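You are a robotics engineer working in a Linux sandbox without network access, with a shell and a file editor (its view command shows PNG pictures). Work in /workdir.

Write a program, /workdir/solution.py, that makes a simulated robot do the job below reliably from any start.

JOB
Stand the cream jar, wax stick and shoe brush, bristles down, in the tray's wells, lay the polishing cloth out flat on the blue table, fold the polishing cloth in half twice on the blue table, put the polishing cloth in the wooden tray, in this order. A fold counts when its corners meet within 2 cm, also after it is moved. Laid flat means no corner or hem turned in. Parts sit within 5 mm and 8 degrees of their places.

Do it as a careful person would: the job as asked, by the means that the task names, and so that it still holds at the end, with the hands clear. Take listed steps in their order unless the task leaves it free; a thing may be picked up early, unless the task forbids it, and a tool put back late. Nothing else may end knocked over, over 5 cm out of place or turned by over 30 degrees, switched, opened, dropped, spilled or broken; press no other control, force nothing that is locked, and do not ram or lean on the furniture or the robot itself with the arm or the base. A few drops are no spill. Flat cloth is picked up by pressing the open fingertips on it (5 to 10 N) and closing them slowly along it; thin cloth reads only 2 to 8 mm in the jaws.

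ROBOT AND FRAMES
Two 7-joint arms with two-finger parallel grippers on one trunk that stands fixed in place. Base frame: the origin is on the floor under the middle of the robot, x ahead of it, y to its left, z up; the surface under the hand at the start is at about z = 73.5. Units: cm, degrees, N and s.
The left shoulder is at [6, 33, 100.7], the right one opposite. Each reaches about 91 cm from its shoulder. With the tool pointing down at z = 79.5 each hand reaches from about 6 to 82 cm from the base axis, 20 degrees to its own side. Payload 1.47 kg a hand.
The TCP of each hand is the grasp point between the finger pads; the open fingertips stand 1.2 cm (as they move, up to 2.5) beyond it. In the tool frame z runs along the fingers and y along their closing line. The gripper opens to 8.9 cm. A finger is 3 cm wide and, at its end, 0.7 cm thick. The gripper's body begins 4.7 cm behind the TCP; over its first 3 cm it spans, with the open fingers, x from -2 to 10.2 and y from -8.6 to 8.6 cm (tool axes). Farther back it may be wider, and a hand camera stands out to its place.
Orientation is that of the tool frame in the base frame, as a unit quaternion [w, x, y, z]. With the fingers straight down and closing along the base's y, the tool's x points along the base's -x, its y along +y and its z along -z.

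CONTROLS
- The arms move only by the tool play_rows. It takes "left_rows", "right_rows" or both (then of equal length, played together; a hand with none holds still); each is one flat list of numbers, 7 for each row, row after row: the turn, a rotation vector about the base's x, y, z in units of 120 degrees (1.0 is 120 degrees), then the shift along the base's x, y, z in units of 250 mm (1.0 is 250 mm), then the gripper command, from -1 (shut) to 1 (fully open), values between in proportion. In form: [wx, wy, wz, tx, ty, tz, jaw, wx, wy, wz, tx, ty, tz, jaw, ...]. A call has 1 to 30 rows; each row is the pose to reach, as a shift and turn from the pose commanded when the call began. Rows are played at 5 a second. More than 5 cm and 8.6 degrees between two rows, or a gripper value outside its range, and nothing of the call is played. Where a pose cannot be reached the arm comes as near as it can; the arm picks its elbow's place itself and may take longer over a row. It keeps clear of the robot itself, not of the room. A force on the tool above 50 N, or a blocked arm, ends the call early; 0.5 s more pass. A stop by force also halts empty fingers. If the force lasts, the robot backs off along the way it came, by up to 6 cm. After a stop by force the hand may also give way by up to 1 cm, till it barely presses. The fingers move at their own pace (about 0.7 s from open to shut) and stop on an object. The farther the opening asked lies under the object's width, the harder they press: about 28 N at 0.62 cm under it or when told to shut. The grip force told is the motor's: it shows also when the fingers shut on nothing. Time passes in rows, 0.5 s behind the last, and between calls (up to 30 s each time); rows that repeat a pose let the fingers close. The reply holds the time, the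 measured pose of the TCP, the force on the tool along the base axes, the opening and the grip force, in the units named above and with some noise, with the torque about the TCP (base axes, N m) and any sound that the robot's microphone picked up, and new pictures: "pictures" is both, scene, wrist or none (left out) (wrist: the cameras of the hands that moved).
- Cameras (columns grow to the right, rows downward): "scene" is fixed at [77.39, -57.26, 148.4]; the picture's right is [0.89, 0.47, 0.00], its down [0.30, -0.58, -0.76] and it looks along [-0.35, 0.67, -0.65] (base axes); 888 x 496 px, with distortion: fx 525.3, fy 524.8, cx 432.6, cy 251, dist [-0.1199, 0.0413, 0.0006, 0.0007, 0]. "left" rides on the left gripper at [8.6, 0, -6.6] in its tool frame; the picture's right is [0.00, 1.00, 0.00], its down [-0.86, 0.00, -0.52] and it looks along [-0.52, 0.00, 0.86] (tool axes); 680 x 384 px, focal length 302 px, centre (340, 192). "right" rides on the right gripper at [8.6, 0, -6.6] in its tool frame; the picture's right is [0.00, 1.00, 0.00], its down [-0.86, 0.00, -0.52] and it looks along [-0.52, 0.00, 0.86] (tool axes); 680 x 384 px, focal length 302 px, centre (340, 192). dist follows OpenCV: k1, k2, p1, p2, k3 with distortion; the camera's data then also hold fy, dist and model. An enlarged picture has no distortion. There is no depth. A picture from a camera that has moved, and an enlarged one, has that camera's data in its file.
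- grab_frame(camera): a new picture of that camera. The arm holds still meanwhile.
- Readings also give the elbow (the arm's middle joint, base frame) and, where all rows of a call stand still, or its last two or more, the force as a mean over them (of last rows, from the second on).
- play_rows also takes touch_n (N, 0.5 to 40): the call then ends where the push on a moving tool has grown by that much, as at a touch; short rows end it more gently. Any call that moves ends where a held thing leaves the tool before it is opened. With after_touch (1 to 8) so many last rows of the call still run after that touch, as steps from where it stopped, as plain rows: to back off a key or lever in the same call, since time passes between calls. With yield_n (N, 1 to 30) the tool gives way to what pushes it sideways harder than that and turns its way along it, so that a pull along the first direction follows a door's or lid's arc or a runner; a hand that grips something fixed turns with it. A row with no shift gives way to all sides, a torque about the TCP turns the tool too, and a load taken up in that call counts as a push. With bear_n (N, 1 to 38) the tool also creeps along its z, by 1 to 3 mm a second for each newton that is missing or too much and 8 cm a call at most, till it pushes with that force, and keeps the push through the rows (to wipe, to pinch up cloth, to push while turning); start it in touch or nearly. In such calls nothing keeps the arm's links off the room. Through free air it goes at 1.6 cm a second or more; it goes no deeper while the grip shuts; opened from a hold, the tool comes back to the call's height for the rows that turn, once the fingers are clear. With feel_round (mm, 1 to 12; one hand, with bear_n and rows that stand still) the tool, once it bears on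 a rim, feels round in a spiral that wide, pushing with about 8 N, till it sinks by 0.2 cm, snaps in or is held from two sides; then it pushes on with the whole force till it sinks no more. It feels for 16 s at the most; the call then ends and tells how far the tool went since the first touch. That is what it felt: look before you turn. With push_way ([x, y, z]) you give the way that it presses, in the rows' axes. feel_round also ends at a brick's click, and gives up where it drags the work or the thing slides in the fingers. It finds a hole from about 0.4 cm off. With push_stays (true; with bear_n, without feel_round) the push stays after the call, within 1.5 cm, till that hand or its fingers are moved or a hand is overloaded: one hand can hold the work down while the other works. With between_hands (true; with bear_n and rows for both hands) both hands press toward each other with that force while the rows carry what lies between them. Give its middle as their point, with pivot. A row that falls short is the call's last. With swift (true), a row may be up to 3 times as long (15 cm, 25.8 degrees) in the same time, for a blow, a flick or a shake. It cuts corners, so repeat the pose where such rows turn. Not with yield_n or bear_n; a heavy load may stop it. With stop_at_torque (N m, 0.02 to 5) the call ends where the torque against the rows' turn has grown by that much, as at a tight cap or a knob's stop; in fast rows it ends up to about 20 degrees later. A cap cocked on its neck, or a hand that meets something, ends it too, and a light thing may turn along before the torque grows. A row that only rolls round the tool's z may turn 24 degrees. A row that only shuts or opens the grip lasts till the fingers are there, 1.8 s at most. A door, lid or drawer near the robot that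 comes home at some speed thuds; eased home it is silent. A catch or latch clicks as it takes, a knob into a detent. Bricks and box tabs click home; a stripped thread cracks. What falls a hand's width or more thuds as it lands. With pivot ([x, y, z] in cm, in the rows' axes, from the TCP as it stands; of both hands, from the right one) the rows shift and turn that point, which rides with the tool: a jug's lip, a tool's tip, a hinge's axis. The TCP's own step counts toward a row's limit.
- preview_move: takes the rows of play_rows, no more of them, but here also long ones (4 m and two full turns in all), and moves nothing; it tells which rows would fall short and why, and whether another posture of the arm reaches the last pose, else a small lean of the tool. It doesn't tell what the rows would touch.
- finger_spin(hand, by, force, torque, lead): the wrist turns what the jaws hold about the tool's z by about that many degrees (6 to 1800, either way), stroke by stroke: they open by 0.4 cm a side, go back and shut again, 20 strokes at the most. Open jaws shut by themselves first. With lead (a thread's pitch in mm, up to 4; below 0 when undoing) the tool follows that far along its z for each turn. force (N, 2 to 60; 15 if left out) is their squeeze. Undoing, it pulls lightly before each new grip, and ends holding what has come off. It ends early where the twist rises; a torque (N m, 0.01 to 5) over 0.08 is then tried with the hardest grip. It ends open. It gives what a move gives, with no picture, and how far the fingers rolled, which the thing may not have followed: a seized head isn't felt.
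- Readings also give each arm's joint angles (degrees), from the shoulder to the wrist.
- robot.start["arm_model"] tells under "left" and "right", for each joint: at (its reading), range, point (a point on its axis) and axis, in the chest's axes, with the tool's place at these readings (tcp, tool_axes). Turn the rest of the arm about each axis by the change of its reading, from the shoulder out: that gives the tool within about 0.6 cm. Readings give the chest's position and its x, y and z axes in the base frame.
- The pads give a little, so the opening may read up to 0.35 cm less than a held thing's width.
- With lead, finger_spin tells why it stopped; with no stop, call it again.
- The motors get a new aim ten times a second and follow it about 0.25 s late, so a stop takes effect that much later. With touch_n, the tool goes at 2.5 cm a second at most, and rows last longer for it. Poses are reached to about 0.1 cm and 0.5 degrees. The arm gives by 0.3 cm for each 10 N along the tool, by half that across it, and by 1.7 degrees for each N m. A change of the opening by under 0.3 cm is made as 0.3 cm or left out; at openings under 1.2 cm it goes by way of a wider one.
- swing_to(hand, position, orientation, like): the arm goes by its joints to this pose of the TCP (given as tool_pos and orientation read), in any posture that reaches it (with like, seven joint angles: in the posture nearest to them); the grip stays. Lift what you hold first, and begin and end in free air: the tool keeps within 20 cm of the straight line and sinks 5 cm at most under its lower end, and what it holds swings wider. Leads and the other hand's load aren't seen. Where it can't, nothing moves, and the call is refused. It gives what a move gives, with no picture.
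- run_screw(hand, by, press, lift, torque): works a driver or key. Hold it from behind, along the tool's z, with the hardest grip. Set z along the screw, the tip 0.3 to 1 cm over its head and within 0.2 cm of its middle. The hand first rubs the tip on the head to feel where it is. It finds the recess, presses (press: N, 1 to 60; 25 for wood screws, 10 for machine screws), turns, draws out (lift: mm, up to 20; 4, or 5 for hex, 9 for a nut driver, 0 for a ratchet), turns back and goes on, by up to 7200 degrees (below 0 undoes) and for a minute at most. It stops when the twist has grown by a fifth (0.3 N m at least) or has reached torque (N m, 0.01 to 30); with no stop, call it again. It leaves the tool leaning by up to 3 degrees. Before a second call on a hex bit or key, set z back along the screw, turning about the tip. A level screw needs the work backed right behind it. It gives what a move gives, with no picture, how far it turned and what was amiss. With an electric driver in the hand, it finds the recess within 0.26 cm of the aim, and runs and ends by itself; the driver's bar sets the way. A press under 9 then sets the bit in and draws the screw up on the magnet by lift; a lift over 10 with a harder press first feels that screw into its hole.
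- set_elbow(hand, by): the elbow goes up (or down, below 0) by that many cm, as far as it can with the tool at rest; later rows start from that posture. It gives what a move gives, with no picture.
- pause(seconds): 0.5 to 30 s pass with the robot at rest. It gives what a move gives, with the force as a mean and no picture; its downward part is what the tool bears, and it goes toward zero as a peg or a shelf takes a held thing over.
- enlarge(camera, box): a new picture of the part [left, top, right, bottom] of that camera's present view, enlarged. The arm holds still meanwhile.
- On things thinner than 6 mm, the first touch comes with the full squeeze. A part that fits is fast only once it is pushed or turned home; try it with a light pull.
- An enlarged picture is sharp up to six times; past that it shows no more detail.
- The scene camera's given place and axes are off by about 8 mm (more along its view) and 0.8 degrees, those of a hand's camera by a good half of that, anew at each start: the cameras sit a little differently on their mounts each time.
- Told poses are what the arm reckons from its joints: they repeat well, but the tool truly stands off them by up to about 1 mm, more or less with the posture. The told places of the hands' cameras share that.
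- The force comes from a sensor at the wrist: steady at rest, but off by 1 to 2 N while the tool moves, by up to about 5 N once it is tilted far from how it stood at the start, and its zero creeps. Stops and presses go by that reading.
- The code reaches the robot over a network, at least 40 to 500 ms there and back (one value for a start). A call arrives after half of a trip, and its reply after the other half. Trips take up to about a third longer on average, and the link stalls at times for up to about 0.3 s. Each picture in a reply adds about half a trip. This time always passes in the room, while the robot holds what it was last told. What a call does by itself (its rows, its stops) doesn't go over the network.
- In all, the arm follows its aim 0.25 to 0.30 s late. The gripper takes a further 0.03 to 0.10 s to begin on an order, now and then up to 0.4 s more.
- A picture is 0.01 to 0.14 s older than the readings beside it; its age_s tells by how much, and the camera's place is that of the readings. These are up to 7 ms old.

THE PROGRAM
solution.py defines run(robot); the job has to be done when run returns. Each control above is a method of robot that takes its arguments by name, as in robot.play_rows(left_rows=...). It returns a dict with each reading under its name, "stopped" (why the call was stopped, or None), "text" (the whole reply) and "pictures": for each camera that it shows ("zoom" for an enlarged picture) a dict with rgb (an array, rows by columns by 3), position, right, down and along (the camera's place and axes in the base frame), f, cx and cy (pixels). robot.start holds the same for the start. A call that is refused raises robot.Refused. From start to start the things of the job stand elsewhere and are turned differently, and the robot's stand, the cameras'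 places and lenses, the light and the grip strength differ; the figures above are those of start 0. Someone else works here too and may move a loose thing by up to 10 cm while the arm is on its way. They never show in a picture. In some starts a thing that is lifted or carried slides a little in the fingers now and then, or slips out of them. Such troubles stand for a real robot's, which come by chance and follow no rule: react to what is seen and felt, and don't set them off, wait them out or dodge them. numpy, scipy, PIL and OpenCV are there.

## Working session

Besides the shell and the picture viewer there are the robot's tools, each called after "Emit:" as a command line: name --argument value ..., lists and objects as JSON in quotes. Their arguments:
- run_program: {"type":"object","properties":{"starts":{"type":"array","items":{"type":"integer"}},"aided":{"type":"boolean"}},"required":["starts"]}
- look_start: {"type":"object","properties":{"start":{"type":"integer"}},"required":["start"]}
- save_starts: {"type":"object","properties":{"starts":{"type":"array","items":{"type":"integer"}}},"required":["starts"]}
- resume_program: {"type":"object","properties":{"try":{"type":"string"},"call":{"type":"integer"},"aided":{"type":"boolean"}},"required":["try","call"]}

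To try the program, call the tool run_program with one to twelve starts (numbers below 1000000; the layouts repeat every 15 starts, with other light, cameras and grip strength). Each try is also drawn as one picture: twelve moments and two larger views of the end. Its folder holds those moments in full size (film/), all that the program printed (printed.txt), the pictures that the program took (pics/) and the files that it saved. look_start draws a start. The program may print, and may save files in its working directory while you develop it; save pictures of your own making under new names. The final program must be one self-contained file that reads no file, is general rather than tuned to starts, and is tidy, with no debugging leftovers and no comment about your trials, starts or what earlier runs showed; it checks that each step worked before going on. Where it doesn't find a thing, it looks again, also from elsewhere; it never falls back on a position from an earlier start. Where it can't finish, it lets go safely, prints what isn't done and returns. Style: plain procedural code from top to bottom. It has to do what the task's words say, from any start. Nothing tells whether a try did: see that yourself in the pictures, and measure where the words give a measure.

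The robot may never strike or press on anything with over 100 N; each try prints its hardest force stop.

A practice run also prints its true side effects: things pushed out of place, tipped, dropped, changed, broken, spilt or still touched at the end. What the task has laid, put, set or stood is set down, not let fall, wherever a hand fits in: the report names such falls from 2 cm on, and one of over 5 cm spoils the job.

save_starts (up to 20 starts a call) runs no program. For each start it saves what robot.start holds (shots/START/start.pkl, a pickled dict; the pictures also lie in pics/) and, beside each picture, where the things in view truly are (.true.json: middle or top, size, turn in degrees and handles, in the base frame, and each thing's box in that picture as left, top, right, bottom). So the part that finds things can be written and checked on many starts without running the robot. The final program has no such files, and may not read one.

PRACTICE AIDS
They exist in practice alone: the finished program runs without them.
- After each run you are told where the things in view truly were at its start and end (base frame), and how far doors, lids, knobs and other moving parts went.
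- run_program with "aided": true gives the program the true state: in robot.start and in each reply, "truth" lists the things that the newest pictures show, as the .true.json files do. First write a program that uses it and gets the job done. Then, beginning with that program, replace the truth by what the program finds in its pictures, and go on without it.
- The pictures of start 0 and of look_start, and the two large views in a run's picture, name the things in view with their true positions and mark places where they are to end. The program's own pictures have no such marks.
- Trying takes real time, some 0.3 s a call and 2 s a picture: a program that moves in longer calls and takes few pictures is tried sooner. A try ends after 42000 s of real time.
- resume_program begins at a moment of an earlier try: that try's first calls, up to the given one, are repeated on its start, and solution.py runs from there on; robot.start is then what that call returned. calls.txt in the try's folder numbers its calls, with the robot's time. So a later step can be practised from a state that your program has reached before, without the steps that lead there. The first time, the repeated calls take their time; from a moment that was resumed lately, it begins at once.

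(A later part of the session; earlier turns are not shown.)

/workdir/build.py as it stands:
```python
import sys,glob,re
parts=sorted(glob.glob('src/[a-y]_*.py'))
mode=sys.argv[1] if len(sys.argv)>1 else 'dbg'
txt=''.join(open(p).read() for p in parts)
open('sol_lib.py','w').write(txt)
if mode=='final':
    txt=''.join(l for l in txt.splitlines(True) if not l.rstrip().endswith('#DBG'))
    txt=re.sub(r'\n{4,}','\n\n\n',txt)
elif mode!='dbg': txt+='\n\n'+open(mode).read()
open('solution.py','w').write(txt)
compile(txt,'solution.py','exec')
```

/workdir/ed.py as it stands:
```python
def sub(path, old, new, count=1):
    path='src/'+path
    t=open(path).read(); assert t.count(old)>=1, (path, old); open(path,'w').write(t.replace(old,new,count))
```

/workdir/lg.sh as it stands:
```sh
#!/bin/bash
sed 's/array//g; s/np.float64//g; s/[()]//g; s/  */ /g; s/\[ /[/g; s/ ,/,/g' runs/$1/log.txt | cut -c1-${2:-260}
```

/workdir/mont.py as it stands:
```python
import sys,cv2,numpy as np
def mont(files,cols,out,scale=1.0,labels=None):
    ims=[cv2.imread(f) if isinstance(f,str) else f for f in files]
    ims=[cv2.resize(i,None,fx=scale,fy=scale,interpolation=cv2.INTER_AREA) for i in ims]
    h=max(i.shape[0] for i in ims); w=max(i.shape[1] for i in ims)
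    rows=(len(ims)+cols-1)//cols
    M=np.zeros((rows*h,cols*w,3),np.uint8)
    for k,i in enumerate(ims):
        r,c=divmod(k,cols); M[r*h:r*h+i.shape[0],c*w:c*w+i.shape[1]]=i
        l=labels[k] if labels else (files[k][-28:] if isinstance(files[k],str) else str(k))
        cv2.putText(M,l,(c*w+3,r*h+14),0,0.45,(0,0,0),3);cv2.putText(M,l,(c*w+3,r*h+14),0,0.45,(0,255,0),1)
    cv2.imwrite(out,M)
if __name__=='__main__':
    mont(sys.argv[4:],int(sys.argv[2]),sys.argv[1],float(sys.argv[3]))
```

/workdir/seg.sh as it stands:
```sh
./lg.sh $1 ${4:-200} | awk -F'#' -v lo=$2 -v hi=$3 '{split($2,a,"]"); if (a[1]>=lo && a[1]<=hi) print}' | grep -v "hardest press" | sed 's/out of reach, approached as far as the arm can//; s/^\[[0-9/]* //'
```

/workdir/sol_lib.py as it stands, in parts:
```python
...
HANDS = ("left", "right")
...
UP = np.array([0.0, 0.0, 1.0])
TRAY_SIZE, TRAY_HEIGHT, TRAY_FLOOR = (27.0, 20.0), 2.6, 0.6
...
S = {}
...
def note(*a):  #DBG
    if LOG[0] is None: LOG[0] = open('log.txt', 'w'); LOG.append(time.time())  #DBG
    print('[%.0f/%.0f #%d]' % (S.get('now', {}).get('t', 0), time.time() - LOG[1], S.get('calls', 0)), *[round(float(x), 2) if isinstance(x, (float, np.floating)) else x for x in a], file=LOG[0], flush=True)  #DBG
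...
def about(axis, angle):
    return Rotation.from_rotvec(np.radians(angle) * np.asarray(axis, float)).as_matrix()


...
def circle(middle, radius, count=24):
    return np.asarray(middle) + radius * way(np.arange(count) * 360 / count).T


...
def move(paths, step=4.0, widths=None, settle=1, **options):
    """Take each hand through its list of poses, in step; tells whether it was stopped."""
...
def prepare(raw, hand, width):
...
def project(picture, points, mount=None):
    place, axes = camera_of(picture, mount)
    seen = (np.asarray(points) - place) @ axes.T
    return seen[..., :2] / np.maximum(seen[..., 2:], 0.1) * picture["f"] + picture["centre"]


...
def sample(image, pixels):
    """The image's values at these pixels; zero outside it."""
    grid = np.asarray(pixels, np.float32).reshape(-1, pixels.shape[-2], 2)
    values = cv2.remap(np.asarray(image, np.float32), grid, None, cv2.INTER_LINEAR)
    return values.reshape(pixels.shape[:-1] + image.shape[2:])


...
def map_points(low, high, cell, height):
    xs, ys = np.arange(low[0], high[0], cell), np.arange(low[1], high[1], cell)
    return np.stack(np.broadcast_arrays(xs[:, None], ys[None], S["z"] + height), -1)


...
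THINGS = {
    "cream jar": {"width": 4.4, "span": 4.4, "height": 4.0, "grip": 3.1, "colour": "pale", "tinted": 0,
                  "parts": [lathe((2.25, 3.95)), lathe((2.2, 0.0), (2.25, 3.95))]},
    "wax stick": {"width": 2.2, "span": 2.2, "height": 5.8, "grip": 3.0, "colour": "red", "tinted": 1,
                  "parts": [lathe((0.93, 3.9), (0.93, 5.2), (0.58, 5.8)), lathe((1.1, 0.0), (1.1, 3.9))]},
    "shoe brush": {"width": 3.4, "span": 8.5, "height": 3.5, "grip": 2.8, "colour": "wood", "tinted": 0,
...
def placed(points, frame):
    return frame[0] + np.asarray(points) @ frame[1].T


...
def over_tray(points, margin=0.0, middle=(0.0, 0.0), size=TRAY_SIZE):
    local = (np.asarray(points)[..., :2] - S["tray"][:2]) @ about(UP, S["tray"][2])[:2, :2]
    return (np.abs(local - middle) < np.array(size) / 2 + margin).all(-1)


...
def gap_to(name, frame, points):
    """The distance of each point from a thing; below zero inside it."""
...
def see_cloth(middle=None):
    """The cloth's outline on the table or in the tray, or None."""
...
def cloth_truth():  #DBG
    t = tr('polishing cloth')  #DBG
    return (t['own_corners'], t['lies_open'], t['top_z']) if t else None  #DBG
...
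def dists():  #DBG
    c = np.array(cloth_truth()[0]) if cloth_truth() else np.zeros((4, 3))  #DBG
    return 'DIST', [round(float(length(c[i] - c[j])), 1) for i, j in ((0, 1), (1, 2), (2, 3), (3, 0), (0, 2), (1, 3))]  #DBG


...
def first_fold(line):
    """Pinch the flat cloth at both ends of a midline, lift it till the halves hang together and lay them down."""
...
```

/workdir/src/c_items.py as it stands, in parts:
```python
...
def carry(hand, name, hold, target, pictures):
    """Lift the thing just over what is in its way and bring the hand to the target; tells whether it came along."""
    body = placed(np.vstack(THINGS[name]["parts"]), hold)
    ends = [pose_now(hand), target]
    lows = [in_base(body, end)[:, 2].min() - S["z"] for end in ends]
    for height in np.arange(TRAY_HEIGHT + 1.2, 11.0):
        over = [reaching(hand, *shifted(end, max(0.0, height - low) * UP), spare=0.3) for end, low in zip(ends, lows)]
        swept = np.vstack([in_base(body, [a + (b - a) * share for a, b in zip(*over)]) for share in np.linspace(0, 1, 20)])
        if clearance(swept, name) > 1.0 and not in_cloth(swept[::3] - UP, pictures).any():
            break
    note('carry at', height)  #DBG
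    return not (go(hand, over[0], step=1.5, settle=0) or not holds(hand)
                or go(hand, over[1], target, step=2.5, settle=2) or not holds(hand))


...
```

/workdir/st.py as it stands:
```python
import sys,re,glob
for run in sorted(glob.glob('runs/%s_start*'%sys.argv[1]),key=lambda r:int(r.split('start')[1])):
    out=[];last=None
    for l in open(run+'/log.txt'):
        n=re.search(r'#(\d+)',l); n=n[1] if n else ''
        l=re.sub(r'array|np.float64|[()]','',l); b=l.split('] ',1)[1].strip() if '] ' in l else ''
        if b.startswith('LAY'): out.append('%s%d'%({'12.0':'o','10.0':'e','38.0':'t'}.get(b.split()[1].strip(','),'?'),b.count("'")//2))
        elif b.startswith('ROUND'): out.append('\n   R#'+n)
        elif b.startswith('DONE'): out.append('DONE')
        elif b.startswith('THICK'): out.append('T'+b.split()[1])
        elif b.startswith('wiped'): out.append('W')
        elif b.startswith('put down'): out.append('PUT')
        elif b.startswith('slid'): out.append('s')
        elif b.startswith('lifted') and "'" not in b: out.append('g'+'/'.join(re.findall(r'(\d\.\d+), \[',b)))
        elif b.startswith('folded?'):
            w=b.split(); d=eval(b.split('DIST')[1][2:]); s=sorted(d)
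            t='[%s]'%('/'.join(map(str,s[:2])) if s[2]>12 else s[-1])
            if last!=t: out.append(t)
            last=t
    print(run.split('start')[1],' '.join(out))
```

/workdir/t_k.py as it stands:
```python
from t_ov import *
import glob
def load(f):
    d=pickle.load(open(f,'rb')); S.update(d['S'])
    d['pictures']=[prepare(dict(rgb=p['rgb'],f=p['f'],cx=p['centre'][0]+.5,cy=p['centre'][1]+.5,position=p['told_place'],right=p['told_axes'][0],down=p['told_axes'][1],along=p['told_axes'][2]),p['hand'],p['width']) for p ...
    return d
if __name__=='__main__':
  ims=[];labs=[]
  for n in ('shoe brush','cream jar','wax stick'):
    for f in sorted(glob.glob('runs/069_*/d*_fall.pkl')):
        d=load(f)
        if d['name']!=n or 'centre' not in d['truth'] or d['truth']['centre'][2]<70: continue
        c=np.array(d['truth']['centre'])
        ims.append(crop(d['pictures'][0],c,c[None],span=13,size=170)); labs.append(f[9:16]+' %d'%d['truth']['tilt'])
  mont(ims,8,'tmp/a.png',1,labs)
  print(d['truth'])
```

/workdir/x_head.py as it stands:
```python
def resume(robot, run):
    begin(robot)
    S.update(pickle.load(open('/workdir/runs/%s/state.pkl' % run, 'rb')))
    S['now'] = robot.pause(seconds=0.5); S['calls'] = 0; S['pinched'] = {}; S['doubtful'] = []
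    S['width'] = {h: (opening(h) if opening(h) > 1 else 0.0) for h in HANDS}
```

```bash
cd /workdir && python3 st.py 082 && ./seg.sh 082_start68 55 130 190
```

```text
45 
   R#75 o1 e2 e2 t2 e2 e2 t2 e2 e2 t2 t2 e2 e2 t2 W o1 e2 e2 e2 e2 e2 e2 t2 e2 e2 t2 e2 t2 W e2 e2 t2 e2 W e2 [0.8/1.2] s [0.7/1.8] s [0.7/1.7] s [0.8/1.9] g0.29/0.31 [1.5] s [1.9] s g0.41/0.41 [1.3] DONE
46 
   R#76 o1 e2 t2 e2 [0.5/0.6] s [0.5/0.5] s [0.5/0.6] g0.32/0.32 [1.1] s [1.3] s [1.4] g0.4/0.44 [0.9] DONE
47 
   R#89 o1 e2 t2 W t2 e2 t2 W e1 e2 t2 [0.5/0.8] s [0.4/0.8] g0.24/0.24 [1.8] s [1.9] g0.38/0.38 [1.7] DONE
48 
   R#86 e2 e2 e2 t2 e2 t2 [2.6/2.9] s [2.5/2.9] g0.29/0.24 [2.9] s s g0.48/0.4 [2.8] DONE
49 
   R#76 o1 e2 e2 e1 e2 e2 t2 W e2 e2 t2 [0.8/1.3] s [0.9/1.4] s [0.8/1.5] s g0.24/0.27 [1.8] s [2.1] g0.39/0.39 [1.7] DONE
51 
   R#100 e2 e2 e2 e2 e2 t2 e2 t2 e2 t2 t2 e2 t2 e2 W e2 e2 t2 e2 e2 t2 [1.7/6.8] s [1.8/6.5] g0.25/0.28 [6.8] s [6.9] s g0.33/0.4 s g0.33/0.4 [7.0] s g0.33/0.4 
   R#714 o1 e2 e2 e2 t2 [0.9/0.9] s [0.8/0.9] g0.28/0.15 [0.6/0.8] s [0.6/1.0] g0.25/0.28 [2.5] s s g0.33/0.4 [2.3] s [2.2] g0.4/0.4 [6.5] DONE
53 
   R#90 o1 e2 e2 t2 [0.3/0.3] s [0.2/0.6] g0.29/0.23 [0.5] s [0.6] s g0.39/0.39 [0.7] DONE
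54 
   R#79 e2 e2 e2 e2 t2 e2 [0.5/0.7] s g0.32/0.29 [1.1] s s [1.2] g0.44/0.4 [0.9] DONE
55 
   R#91 o1 e2 t2 W e2 [0.2/0.9] s [0.3/1.0] g0.27/0.27 PUT [3.8/4.3] 
   R#237 e1 e2 e2 e2 e2 e2 t2 W e2 e2 e2 e2 t2 e2 t2 e2 t2 e2 t2 e2 t2 e2 t2 W e2 [1.1/1.7] s [1.1/1.5] g0.27/0.31 [1.1] s [1.3] s [1.1] g0.47/0.39 [1.0] DONE
57 
   R#91 e2 e2 e2 e2 t2 e2 [0.7/0.8] s g0.27/0.27 [1.7] s [1.9] s [1.8] g0.39/0.39 [1.6] DONE
66 
   R#94 e2 e2 t2 e2 [0.2/1.6] s [0.2/1.9] g0.29/0.29 [0.4] s [0.6] s g0.43/0.53 PUT [0.9] s [1.6] s g0.41/0.36 [3.0] DONE
68 
#55] tray [51.91 20.05 0.26] 0.82
#57] lower [0. 0.] 0.01 [-0.1 0.2 0.6] [-0.03, -0.03, 0.0] 2.11
#60] in well wax stick [-0.04 -0.11 0. ] 0.86 [61.8, 12.2, 77.0] 0
#61] unwind left [-42.6, -16.8, 54.9, 124.4, 10.7, 35.2, 7.5]
#63] tray [51.93 20. 0.05] 0.82
#63] search shoe brush [41.52, -32.96, 75.26], 0, 0, 0.64 [74.08, 33.13, 75.26], 0, 0, 0.55 [40.12, 34.04, 75.26], 0, 0, 0.49 [82.9, -33.04, 75.26], 0, 0, 0.33
#63] plan shoe brush inf, None
#66] tray [51.89 19.99 0.2 ] 0.85
#66] search shoe brush [74.09, 33.09, 75.26], 0, 0, 0.9 [47.81, 9.71, 75.26], 0, 0, 0.31 [64.67, -34.65, 75.26], 0, 0, 0.28 [73.59, 36.05, 75.26], 0, 0, 0.21
#66] plan shoe brush 17.870813979988547, 'left', 1.1452920818248113, 10, 16, 4.8, np.False_
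#66] crowded 0.0
#69] close shoe brush [73.99 33. 75.26] -0.1 1.0 [74.1, 33.0, 75.2] 0.0
#71] close shoe brush [73.98 32.99 75.26] 0.14 0.93 [74.1, 33.0, 75.2] 0.0
#73] gripped 3.65 18.8 [0.5 0.1 0.8]
#73] carry at 5.8
#81] tray [51.77 19.71 3.15] 0.08
#81] search_tray 0.29 [46.5 16.5 -22. ]
#81] tray anew [46.48 16.68 -24.18] 0.8
#81] search shoe brush [51.58, -1., 75.26], 0, 0, 0.43 [51.37, -1.64, 75.26], 0, 0, 0.42 [53.7, 3.77, 77.86], 87, -156, 0.33 [81.01, -31.81, 75.26], 0, 0, 0.32
#81] plan shoe brush 0.0, 'left', -76.73139960748807, 0, 0, 5.8, np.True_
#81] crowded 0.0
#84] close shoe brush [52.11 -1.09 75.26] 98.22 0.24 [52.5, -1.1, 76.6] -84.0
#84] search shoe brush
#87] tray [46.53 16.69 -24.02] 0.78
#87] search shoe brush [51.71, 3.04, 77.86], 0, 0, 0.53 [53.55, 2.57, 77.86], 0, 0, 0.38 [54.4, 4.88, 77.86], 87, -50, 0.36 [52.49, -1.33, 75.26], 0, 0, 0.32
#87] plan shoe brush 0.0, 'left', -82.45865073096547, 0, 0, 5.8, np.True_
#87] crowded 0.0
#90] close shoe brush [51.91 2.53 77.86] 97.32 0.39 [52.5, -1.1, 76.6] -84.0
#90] search shoe brush
#92] close shoe brush [51.81 2.85 77.86] 96.41 0.23 [52.5, -1.1, 76.6] -84.0
#92] search shoe brush
#95] tray [46.52 16.73 -24.19] 0.85
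#95] search shoe brush [59.39, 13.9, 77.86], 180, -24, 0.71 [69.86, 34.07, 75.26], 0, 0, 0.31 [83.06, -33.07, 75.26], 0, 0, 0.29 [51.98, 21.62, 75.86], 87, 66, 0.27
#95] plan shoe brush inf, None
#98] tray [46.53 16.7 -24.15] 0.82
#98] search shoe brush [74.14, 35.97, 75.26], 0, 0, 0.33 [64.64, -35.01, 75.26], 0, 0, 0.33 [55.82, 5.51, 77.86], 0, 0, 0.29 [69.05, 34.2, 75.26], 0, 0, 0.29
#98] plan shoe brush inf, None
#101] tray [46.5 16.71 -24.17] 0.79
#101] search shoe brush [70.48, 34.2, 75.26], 87, 90, 0.3 [52.1, 24.1, 77.86], 87, 66, 0.29 [81.19, -31.73, 75.26], 0, 0, 0.28 [51.58, -1.03, 75.26], 0, 0, 0.16
#101] plan shoe brush 31.33730808973681, 'left', -90.00383501943736, -15, 0, 8.89, np.False_
#101] crowded 0.0
#104] close shoe brush [71.11 34.06 75.26] 179.66 0.28 [52.5, -1.1, 76.6] -84.0
#104] search shoe brush
#107] tray [46.51 16.73 -24.05] 0.77
#107] search shoe brush [54.11, 3.85, 77.86], 87, -48, 0.37 [50.82, 22.41, 75.86], 87, 66, 0.32 [52.48, -1.3, 75.26], 0, 0, 0.32 [54.03, 18.16, 77.86], 0, 0, 0.27
#107] plan shoe brush 10.80205692016446, 'left', -47.673076615450896, -25, 0, 8.89, np.False_
#107] crowded 0.0
#110] close shoe brush [54.09 3.83 77.86] 39.29 0.26 [52.5, -1.1, 76.6] -84.0
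#110] search shoe brush
#113] tray [46.51 16.71 -24.18] 0.84
#113] search shoe brush [40.79, 33.99, 75.26], 180, -90, 0.44 [83.27, -33.08, 75.26], 0, 0, 0.29 [59.39, 13.86, 77.86], 180, -24, 0.28 [49.79, 8.52, 77.86], 0, 0, 0.26
#113] plan shoe brush 8.050696809268047, 'left', -89.61379387989018, 0, 0, 8.89, np.False_
#113] crowded 0.0
#116] close shoe brush [40.31 33.98 75.26] -0.05 0.29 [52.5, -1.1, 76.6] -84.0
#116] search shoe brush
#119] tray [46.53 16.73 -24.11] 0.81
#119] search shoe brush [57.06, 17.59, 77.86], 0, 0, 0.51 [64.72, -34.73, 75.26], 0, 0, 0.38 [39.78, 28.5, 75.86], 87, -86, 0.31 [55.54, 6.24, 77.86], 87, -38, 0.3
#119] plan shoe brush 0.0, 'left', 65.71499612550488, 0, 0, 5.8, np.True_
#119] crowded 0.0
#122] close shoe brush [57.56 17.7 77.86] 65.32 0.7 [52.5, -1.1, 76.6] -84.0
#124] close shoe brush [57.44 17.57 77.86] 65.88 0.27 [52.5, -1.1, 76.6] -84.0
#124] search shoe brush
```

```bash
cd /workdir && ls runs/082_start68/pics | sed -n '60,90p' | grep png | tr '\n' ' '; sed -n '95,118p' runs/082_start68/calls.txt | cut -c1-200; cat v7.py; cat v9.py
```

```text
087_right.png 091_left.png 093_left.png 105_left.png 106_right.png 110_left.png 113_left.png 114_right.png 118_left.png 120_left.png 123_left.png 124_right.png 126_left.png 127_right.png 130_left.png 131_right.png 95 205.9 s grab_frame
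96 214.5 s play_rows
97 214.5 s grab_frame
98 214.6 s grab_frame
99 223.2 s play_rows
100 223.2 s grab_frame
101 223.3 s grab_frame
102 232.4 s play_rows
103 232.5 s grab_frame
104 232.6 s grab_frame
105 244.3 s play_rows
106 248.1 s play_rows
107 248.1 s grab_frame
108 255.0 s play_rows
109 255.1 s grab_frame
110 255.1 s grab_frame
111 265.2 s play_rows
112 268.2 s play_rows
113 268.2 s grab_frame
114 275.9 s play_rows
115 275.9 s grab_frame
116 276.0 s grab_frame
117 286.8 s play_rows
118 290.6 s play_rows
import sys,glob
from t_k import *
def top(d,k=0,size=330,span=None):
    line=d['line']; c=(line.min(0)+line.max(0))/2; span=span or (np.ptp(line,axis=0).max()+5)
    g=map_points(c-span/2,c+span/2,span/size,0.3)[:size,:size][::-1,::-1]
    p=d['pictures'][k]
    im=sample(p['rgb'],project(p,g))[...,::-1]
    return np.clip(im*230/np.percentile(im,99),0,255).astype(np.uint8)
if __name__=='__main__':
    ims=[];labs=[]
    for a in sys.argv[3:]:
        run,tag,lo,hi=a.split(':')
        for f in sorted(glob.glob('runs/%s/d*_%s.pkl'%(run,tag)),key=lambda f:int(f.split('/d')[1].split('_')[0])):
            n=int(f.split('/d')[1].split('_')[0])
            if int(lo)<=n<=int(hi):
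                d=load(f)
                if d.get('line') is not None: ims.append(top(d,1,int(sys.argv[2]))); labs.append(run[-2:]+' '+f.split('/d')[1][:-4])
    mont(ims,int(sys.argv[1]),'tmp/a.png',1,labs)
import sys,glob,pickle,cv2
from mont import mont
ims=[];labs=[]
for f in sys.argv[3:]:
    d=pickle.load(open('runs/'+f+'.pkl','rb'))
    for p in d['pictures']:
        ims.append(p['rgb'][...,::-1].copy()); labs.append(f+' '+p['hand'])
mont(ims,int(sys.argv[1]),'tmp/a.png',float(sys.argv[2]),labs)
```

View /workdir/runs/082_start68/film.png

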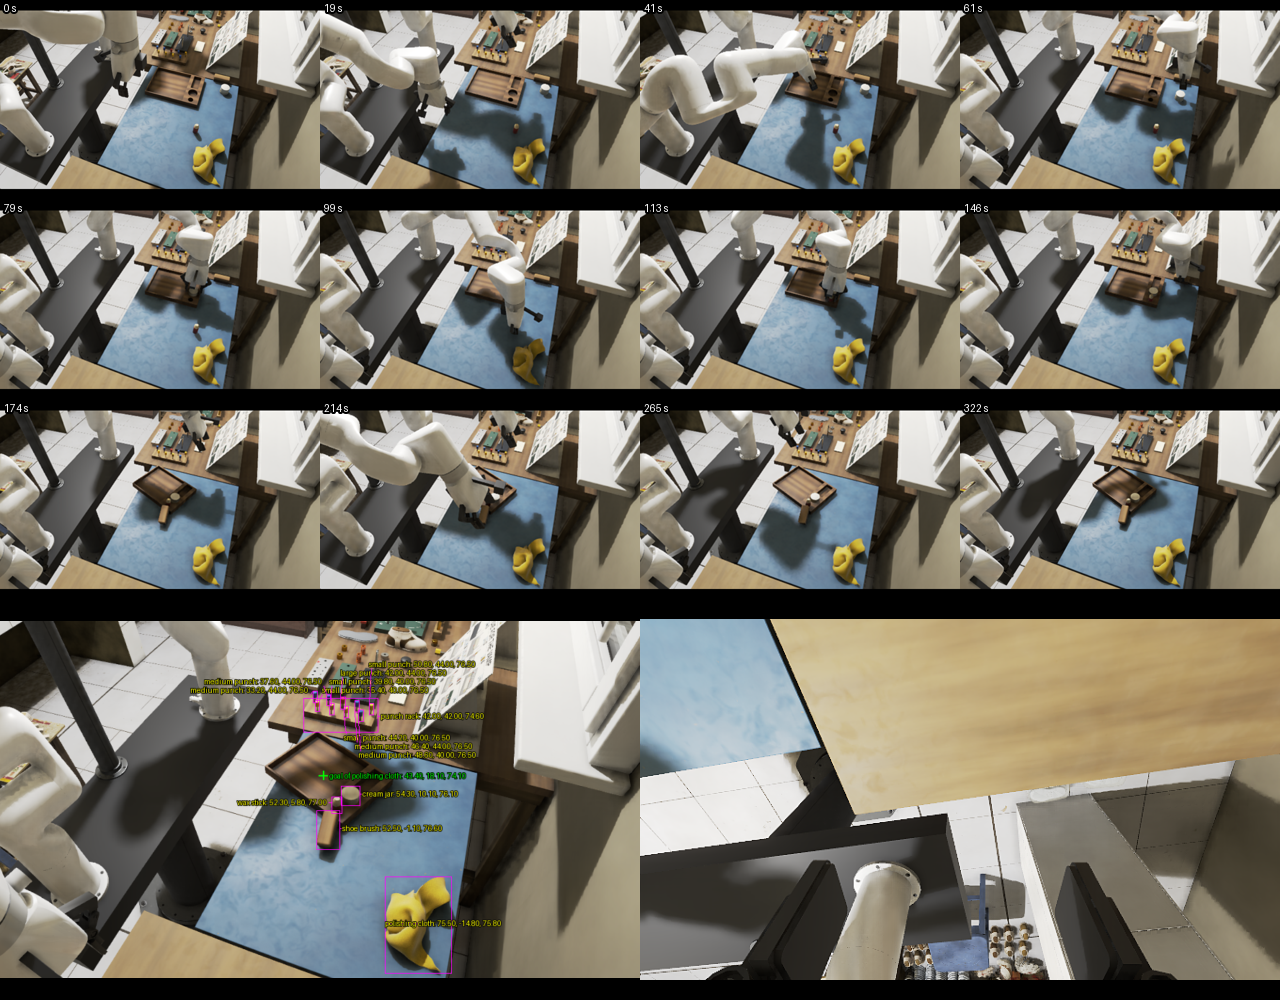

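```bash
cd /workdir && sed -n '73,80p' runs/082_start68/calls.txt; cat t_k.py; python3 - <<'E'
import sol_lib as L
from sol_lib import *
S['z']=73.5
fr=(np.array([61.8,12.2,74.1]),np.eye(3))
P=np.vstack(THINGS['shoe brush']['parts'])
for name,body in (('corners',P),('dense',np.vstack([P*[s,1,1] for s in (1,.75,.5,.25,0)]))):
  for spot in ((52,-0.6),(52,0.5)):
    sw=np.vstack([placed(body,(np.array([74+(spot[0]-74)*s,33+(spot[1]-33)*s,73.5+5.8]),about(UP,-90*s))) for s in np.linspace(0,1,20)])
    print(name,spot,gap_to('wax stick',fr,sw).min())
E
for r in 48 51 66; do ls runs/082_start$r | grep -E "_(see|flat)" | sort -V | tr '\n' ' '; echo; done
```

```text
73 136.0 s play_rows
74 136.1 s grab_frame
75 138.2 s play_rows
76 145.6 s play_rows
77 147.0 s play_rows
78 151.6 s play_rows
79 153.3 s play_rows
80 155.2 s play_rows
from t_ov import *
import glob
def load(f):
    d=pickle.load(open(f,'rb')); S.update(d['S'])
    d['pictures']=[prepare(dict(rgb=p['rgb'],f=p['f'],cx=p['centre'][0]+.5,cy=p['centre'][1]+.5,position=p['told_place'],right=p['told_axes'][0],down=p['told_axes'][1],along=p['told_axes'][2]),p['hand'],p['width']) for p in d['pictures']]
    return d
if __name__=='__main__':
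  ims=[];labs=[]
  for n in ('shoe brush','cream jar','wax stick'):
    for f in sorted(glob.glob('runs/069_*/d*_fall.pkl')):
        d=load(f)
        if d['name']!=n or 'centre' not in d['truth'] or d['truth']['centre'][2]<70: continue
        c=np.array(d['truth']['centre'])
        ims.append(crop(d['pictures'][0],c,c[None],span=13,size=170)); labs.append(f[9:16]+' %d'%d['truth']['tilt'])
  mont(ims,8,'tmp/a.png',1,labs)
  print(d['truth'])
corners (52, -0.6) 1.2595139443508505
corners (52, 0.5) 1.0563059103758201
dense (52, -0.6) -0.6000000000000028
dense (52, 0.5) -0.6000000000000028
d204_flat.pkl d219_see.pkl d230_see.pkl d254_see.pkl d265_see.pkl d278_see.pkl d305_see.pkl 
d567_flat.pkl d582_see.pkl d592_see.pkl d616_see.pkl d627_see.pkl d640_see.pkl d656_see.pkl d669_see.pkl d685_see.pkl d698_see.pkl d714_see.pkl d808_flat.pkl d823_see.pkl d833_see.pkl d850_see.pkl d863_see.pkl d887_see.pkl d898_see.pkl d911_see.pkl d927_see.pkl d940_see.pkl d967_see.pkl 
d172_flat.pkl d187_see.pkl d197_see.pkl d221_see.pkl d232_see.pkl d245_see.pkl d279_see.pkl d290_see.pkl d300_see.pkl d327_see.pkl 
```

```bash
cd /workdir && cat > v12.py <<'E'
import sys,glob
from t_k import *
def ztop(d,k,size,span=None,h=0.4,c=None):
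    line=d['line']; c=(line.min(0)+line.max(0))/2 if c is None else np.array(c); span=span or (np.ptp(line,axis=0).max()+3)
    g=map_points(c-span/2,c+span/2,span/size,h)[:size,:size][::-1,::-1]
    p=d['pictures'][k]
    if len(d.get('zooms',[]))==2: p=prepare(d['zooms'][k],p['hand'],8.89)
    im=sample(p['rgb'],project(p,g))[...,::-1]
    im=np.ascontiguousarray(np.clip(im*230/np.percentile(im,99),0,255).astype(np.uint8))
    if d.get('truth'):
        for q in d['truth'][0]: cv2.circle(im,(int((c[1]+span/2-q[1])/span*size),int((c[0]+span/2-q[0])/span*size)),2,(0,0,255),-1)
    return im
if __name__=='__main__':
    ims=[];labs=[]
    for a in sys.argv[4:]:
        run,tag,lo,hi=a.split(':')
        for f in sorted(glob.glob('runs/%s/d*_%s.pkl'%(run,tag)),key=lambda f:int(f.split('/d')[1].split('_')[0])):
            n=int(f.split('/d')[1].split('_')[0])
            if int(lo)<=n<=int(hi):
                d=load(f)
                for k in map(int,sys.argv[3]):
                    ims.append(ztop(d,k,int(sys.argv[2]),h=1.0 if over_tray(d['line'].mean(0)) else 0.3)); labs.append(run[-2:]+' '+f.split('/d')[1][:-4])
    mont(ims,int(sys.argv[1]),'tmp/a.png',1,labs)
E
python3 v12.py 4 400 1 082_start48:flat:0:999 082_start48:see:0:999
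```

```text
(no output)
```

View /workdir/tmp/a.png

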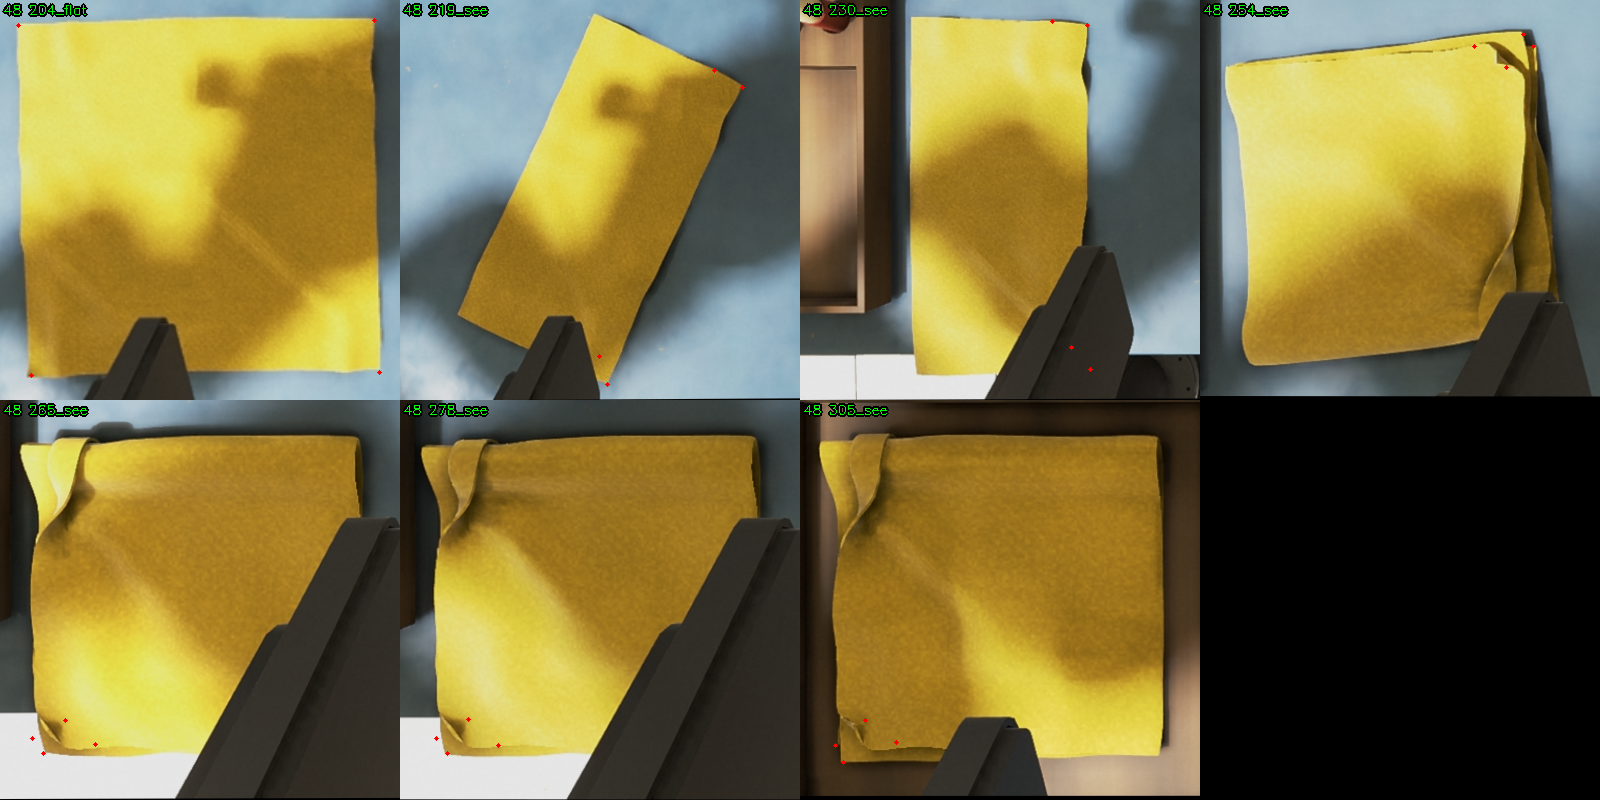

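```bash
cd /workdir && python3 - <<'E'
from ed import sub
sub('c_items.py','''    body = placed(np.vstack(THINGS[name]["parts"]), hold)
    ends''','''    body = placed(np.vstack([part * [share, 1, 1] for part in THINGS[name]["parts"] for share in (1.0, 0.6, 0.2)]), hold)
    ends''')
sub('c_items.py','''    for height in np.arange(TRAY_HEIGHT + 1.2, 11.0):''','''    for height in np.arange(TRAY_HEIGHT + 1.2, 11.0):''')
E
python3 v12.py 5 330 1 082_start51:flat:0:999 082_start51:see:0:630 082_start51:see:820:970 082_start66:see:0:999; ./lg.sh 082_start48 | grep -E "#20[34]\]" | cut -c1-100; cat x_head.py; grep -n "" runs/082_start48/calls.txt | awk '$2>425 && $2<470' | head -30
```

```text
[465/994 #204] LOOK [[67.6, -5.4, 73.6], [38.5, -6.5, 74.4], [38.8, -35.4, 73.6], [68.0, -35.0, 73.6
[465/995 #204] flat? 1.0 861.78 [29.58 29.17 29.22 29.31] 0.47 0.47 [0.33 0.53 0.08 0.16]
[465/995 #204] flat? 0.0 861.78 [29.58 29.17 29.22 29.31] 0.47 0.47 [0.33 0.53 0.08 0.16]
def resume(robot, run):
    begin(robot)
    S.update(pickle.load(open('/workdir/runs/%s/state.pkl' % run, 'rb')))
    S['now'] = robot.pause(seconds=0.5); S['calls'] = 0; S['pinched'] = {}; S['doubtful'] = []
    S['width'] = {h: (opening(h) if opening(h) > 1 else 0.0) for h in HANDS}
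195:195 427.1 s play_rows
196:196 427.4 s grab_frame
197:197 430.7 s play_rows
198:198 433.1 s play_rows
199:199 435.3 s play_rows
200:200 438.3 s play_rows
201:201 439.9 s play_rows
202:202 441.8 s play_rows
203:203 445.1 s play_rows
204:204 447.5 s play_rows
205:205 453.3 s play_rows
206:206 455.7 s play_rows
207:207 457.8 s play_rows
208:208 461.0 s play_rows
209:209 462.3 s play_rows
210:210 464.7 s play_rows
211:211 465.0 s grab_frame
212:212 465.4 s grab_frame
213:213 466.0 s preview_move
214:214 469.2 s play_rows
215:215 469.5 s grab_frame
```

View /workdir/tmp/a.png

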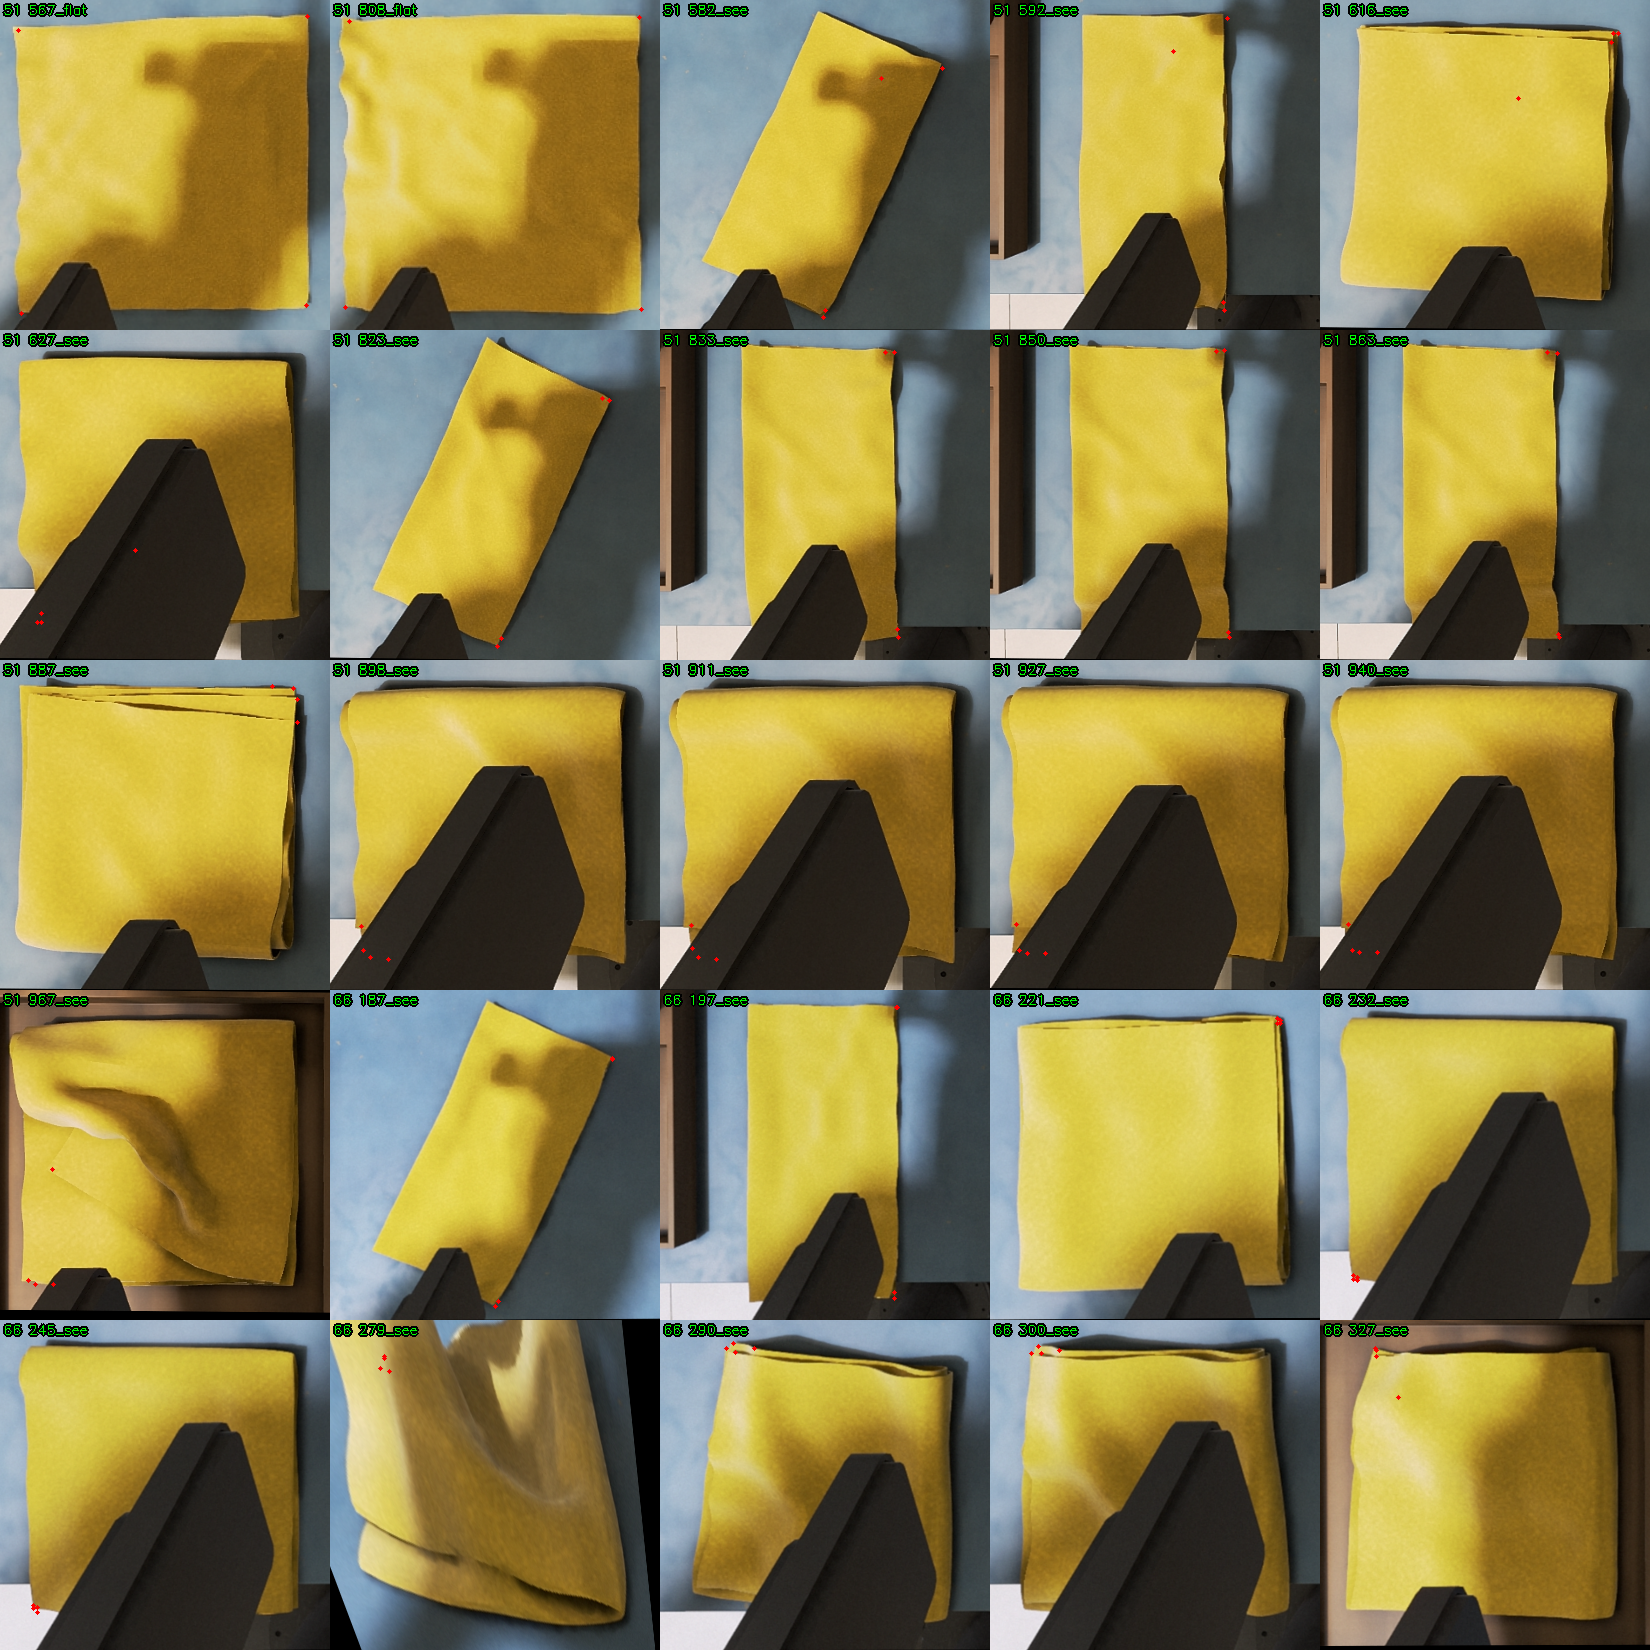

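```bash
cd /workdir && cat > f1.py <<'E'
import sys,re,glob
for pat in sys.argv[1:]:
  for run in sorted(glob.glob('runs/%s_start*'%pat),key=lambda r:int(r.split('start')[1])):
    out=[];flat=None
    for l in open(run+'/log.txt'):
        l=re.sub(r'array|np.float64|[()]','',l); b=l.split('] ',1)[1].strip() if '] ' in l else ''
        if b.startswith('flat?'): flat=l.split(']')[0][1:]
        if b.startswith('folded?') and flat:
            d=sorted(eval(b.split('DIST')[1][2:])); out.append('%s/%s%s'%(d[0],d[1],' @'+flat if d[1]>1.5 else '')); flat=None
    print(run[5:],' | '.join(out))
E
python3 f1.py 062 080 082; ./seg.sh 082_start66 245 279 150 | grep -v -E "LOOK|edge |bare"
cat x_head.py > x1.py; cat >> x1.py <<'E'
def film(tag):
    r = S['robot'].enlarge(camera='scene', box=[230, 130, 680, 470]); S['truth'] = r.get('truth', [])
    cv2.imwrite('f%s.png' % tag, r['pictures']['zoom']['rgb'][..., ::-1]); note(tag, cloth_truth(), dists())
def carry_cloth(paths, step):
    for i in range(len(paths['left'])):
        move({h: paths[h][i:i+1] for h in HANDS}, step=step, settle=1)
        S['k'] = S.get('k', 10) + 1; film(S['k'])
    return True
FIRST_FOLD = [(19.0, 17.0, 0.0), (17.0, 13.0, 8.0), (15.0, 11.3, 12.0), (13.0, 9.7, 16.0), (11.0, 8.0, 20.0), (3.0, 2.5, 32.0), (0.0, 1.2, 32.0)]
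def run(robot):
    resume(robot, '082_start48')
    first_fold(see_cloth()); film(99)
E
python3 build.py x1.py
```

```text
062_start15 0.4/2.6 @303/819 #130
062_start16 0.3/0.5
062_start17 0.4/0.5
062_start18 0.7/0.7
062_start19 0.4/1.1
062_start20 0.8/0.8
062_start21 0.1/0.3
062_start22 0.3/0.5
062_start23 0.6/0.6
062_start24 0.3/1.0
062_start25 0.5/1.0
062_start29 1.0/6.1 @646/2438 #290
080_start30 0.2/0.3 | 1.9/6.2 @1458/7498 #687 | 0.9/1.6 @2230/10626 #1032
080_start31 0.2/0.4 | 0.2/0.7 | 0.2/0.7
080_start32 0.6/1.5 | 0.7/1.6 @1873/9884 #769 | 1.1/1.4
080_start33 3.3/4.6 @500/2234 #232 | 2.1/2.9 @1244/6876 #572 | 2.3/2.9 @2179/11646 #1007
080_start34 0.4/0.5
080_start35 0.2/1.4 | 0.7/1.2 | 0.7/1.9 @2467/11272 #1058
080_start36 
080_start37 0.9/1.3 | 0.9/2.3 @865/4626 #404 | 0.4/0.6
080_start41 0.4/2.3 @385/1803 #173
080_start42 0.2/0.5 | 0.9/0.9 | 0.7/1.7 @1585/8429 #722
080_start43 0.6/0.7 | 0.3/1.0
080_start44 0.5/0.8 | 0.5/0.6
082_start45 0.8/1.2
082_start46 0.5/0.6
082_start47 0.5/0.8
082_start48 2.6/2.9 @465/995 #204
082_start49 0.8/1.3
082_start51 1.7/6.8 @1263/4141 #567 | 0.9/0.9
082_start53 0.3/0.3
082_start54 0.5/0.7
082_start55 0.2/0.9 | 1.1/1.7 @1607/6149 #716
082_start57 0.7/0.8
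082_start66 0.2/1.6 @362/704 #172
082_start68 
#245] folded? 2 15.1 15.5 226.0 'DIST', [0.3, 0.4, 0.4, 0.5, 0.6, 0.4]
#245] at edge? [32.09 -2.84] [47.59 -2.87] -0.13 34.09 -10.7
#248] ends {'left': [32.68, 2.86], 'right': [32.62, -8.54]} 0.09
#252] touched [0., -0.01, 0.4 ], 1.2 [0.03, 0.03, 0.38], 3.1
#252] arms {'left': 32.0, 'right': 32.0} [131.1, 37.8, -56.5, 154.4, 33.0, -2.4, 139.4], [-4.0, 14.89, 122.1] [-21.1, -80.9, 110.9, 155.8, 1
#253] !! right hand : row 7 row 7: the arm would meet the robot's body; short by 0.4 cm and 6.
#253] closed 1.75, [-1.1, 0., 3. ], 0.2 1.68, [0.5, 0., 4.3], 1.6
#254] lifted 0.43, [-0.2, -0.1, -0.8], 23.9 0.53, [0.6, 0.5, 1.1], 3.2
#257] flap left 0.0
#258] flap right 0.0
#259] !! right hand : row 1 row 1: the arm would meet the robot's body; short by 1.6 cm and 6.
#260] !! right hand : row 1 row 1: the arm would meet the robot's body; short by 1.5 cm and 6.
#261] !! right hand : row 1 row 1: the arm would meet the robot's body; short by 1.5 cm and 6.
#262] !! right hand : row 1 row 1: the arm would meet the robot's body; short by 1.5 cm and 6.
#262] put down 'left', 'right' ['left', 'right']
#264] !! right hand : row 2 row 2: the arm would meet the robot's body; short by 3.4 cm and 0.
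#265] !! right hand : row 1 row 1: the arm would meet the robot's body; short by 4.1 cm and 0.
#266] !! right hand : row 1 row 1: the arm would meet the robot's body; short by 4.1 cm and 0.
#267] !! right hand : row 1 row 1: the arm would meet the robot's body; short by 4.1 cm and 0.
#274] !! right hand : row 1 row 1: the arm would meet the robot's body; short by 2.2 cm and 0.
#275] !! right hand : row 1 row 1: the arm would meet the robot's body; short by 4.1 cm and 8.
#276] !! right hand : row 1 row 1: the arm would meet the robot's body; short by 3.2 cm and 8.
#277] !! right hand : row 1 row 1: the arm would meet the robot's body; short by 3.2 cm and 7.
#277] unwind left [53.6, 53.6, -45.4, 66.2, 36.4, 66.4, 62.5]
#277] unwind right [-25.4, -115.4, 85.3, 156.1, 96.0, 89.3, 90.9]
#279] folded? 2 14.28 14.69 167.3 'DIST', [0.2, 0.9, 0.7, 0.9, 0.8, 0.8]
#279] at edge? [58.05 -2.44] [72.74 -2.64] -0.79 34.09 -10.7
#279] ends None None
```

Emit:
resume_program --try "082_start48" --call 212 --aided true

```text
start 48: the program ran to its end; ended at 515 s after 34 calls; force stops 0; side effects: none; picture: runs/083_start48/film.png
truly, at the start (base frame, cm): shoe brush middle [75.7, -3.3, 75.2], turned -40.0 degrees; cream jar middle [71.9, -20.2, 75.5], turned 167.0 degrees; wax stick middle [52.4, -11.0, 76.4], turned 103.0 degrees; polishing cloth middle [67.2, -18.1, 75.4], its own corners [[65.7, -7.0, 73.6], [68.6, -16.3, 73.6], [76.6, -29.5, 74.0], [58.5, -17.2, 73.7]], 29% lying open; blue table top [59.0, -9.5, 73.5], turned 0.0 degrees; wooden tray top [48.5, 10.0, 74.1], turned -90.0 degrees; top plate middle [37.2, 49.5, 75.8], turned -90.0 degrees; die base middle [46.5, 49.5, 78.6], turned -90.0 degrees; guide plate middle [29.0,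 49.5, 75.3], turned -90.0 degrees; medium punch middle [37.6, 34.0, 76.5], turned -90.0 degrees; large punch middle [42.0, 34.0, 76.5], turned -90.0 degrees; medium punch middle [46.4, 34.0, 76.5], turned -90.0 degrees; medium punch middle [33.2, 34.0, 76.5], turned -90.0 degrees; small punch middle [50.8, 34.0, 76.5], turned -90.0 degrees; cutting pad middle [56.5, 49.5, 73.9], turned -90.0 degrees; small punch middle [39.8, 30.0, 76.5], turned -90.0 degrees
truly, at the end (base frame, cm): shoe brush middle [61.8, 14.6, 75.8], turned -90.0 degrees; cream jar middle [61.8, 7.0, 76.1], turned -105.0 degrees; wax stick middle [61.7, 2.1, 77.0], turned 14.0 degrees; polishing cloth middle [53.6, -20.5, 73.8], its own corners [[65.3, -30.4, 73.6], [39.7, -20.0, 73.6], [37.2, -20.7, 73.6], [63.8, -32.9, 73.6]], 51% lying open; blue table top [59.0, -9.5, 73.5], turned 0.0 degrees; wooden tray middle [52.0, 10.0, 74.8], turned -90.0 degrees; third strap end middle [67.0, -48.7, 82.2], turned to 125.0 degrees (shut 0.0, open 125.0); second strap end middle [64.5, -48.3, 82.2], turned to 125.0 degrees (shut 0.0, open 125.0); small punch middle [44.2, 30.0, 76.5], turned -90.0 degrees; first strap end middle [62.2, -48.3, 82.2], turned to 125.0 degrees (shut 0.0, open 125.0); medium punch middle [48.6, 30.0, 76.5], turned -90.0 degrees; fourth strap end middle [68.9, -51.2, 82.2], turned to 125.0 degrees (shut 0.0, open 125.0); ninth strap end middle [58.6, -48.8, 82.3], turned to 125.0 degrees (shut 0.0, open 125.0); punch rack middle [42.0, 32.0, 74.6], turned -90.0 degrees; large punch middle [42.0, 34.0, 76.5], turned -90.0 degrees; medium punch middle [46.4, 34.0, 76.5], turned -90.0 degrees
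truly, parts that move: first strap end turns from 0 (shut) to 125 (open) degrees: 125 at the start, 125 to 125 on the way, 125 at the end; ninth strap end turns from 0 (shut) to 125 (open) degrees: 125 at the start, 125 to 125 on the way, 125 at the end; second strap end turns from 0 (shut) to 125 (open) degrees: 125 at the start, 125 to 125 on the way, 125 at the end; eighth strap end turns from 0 (shut) to 125 (open) degrees: 125 at the start, 125 to 125 on the way, 125 at the end; third strap end turns from 0 (shut) to 125 (open) degrees: 125 at the start, 125 to 125 on the way, 125 at the end; fourth strap end turns from 0 (shut) to 125 (open) degrees: 125 at the start, 125 to 125 on the way, 125 at the end; fifth strap end turns from 0 (shut) to 125 (open) degrees: 125 at the start, 125 to 125 on the way, 125 at the end; sixth strap end turns from 0 (shut) to 125 (open) degrees: 125 at the start, 125 to 125 on the way, 125 at the end
```

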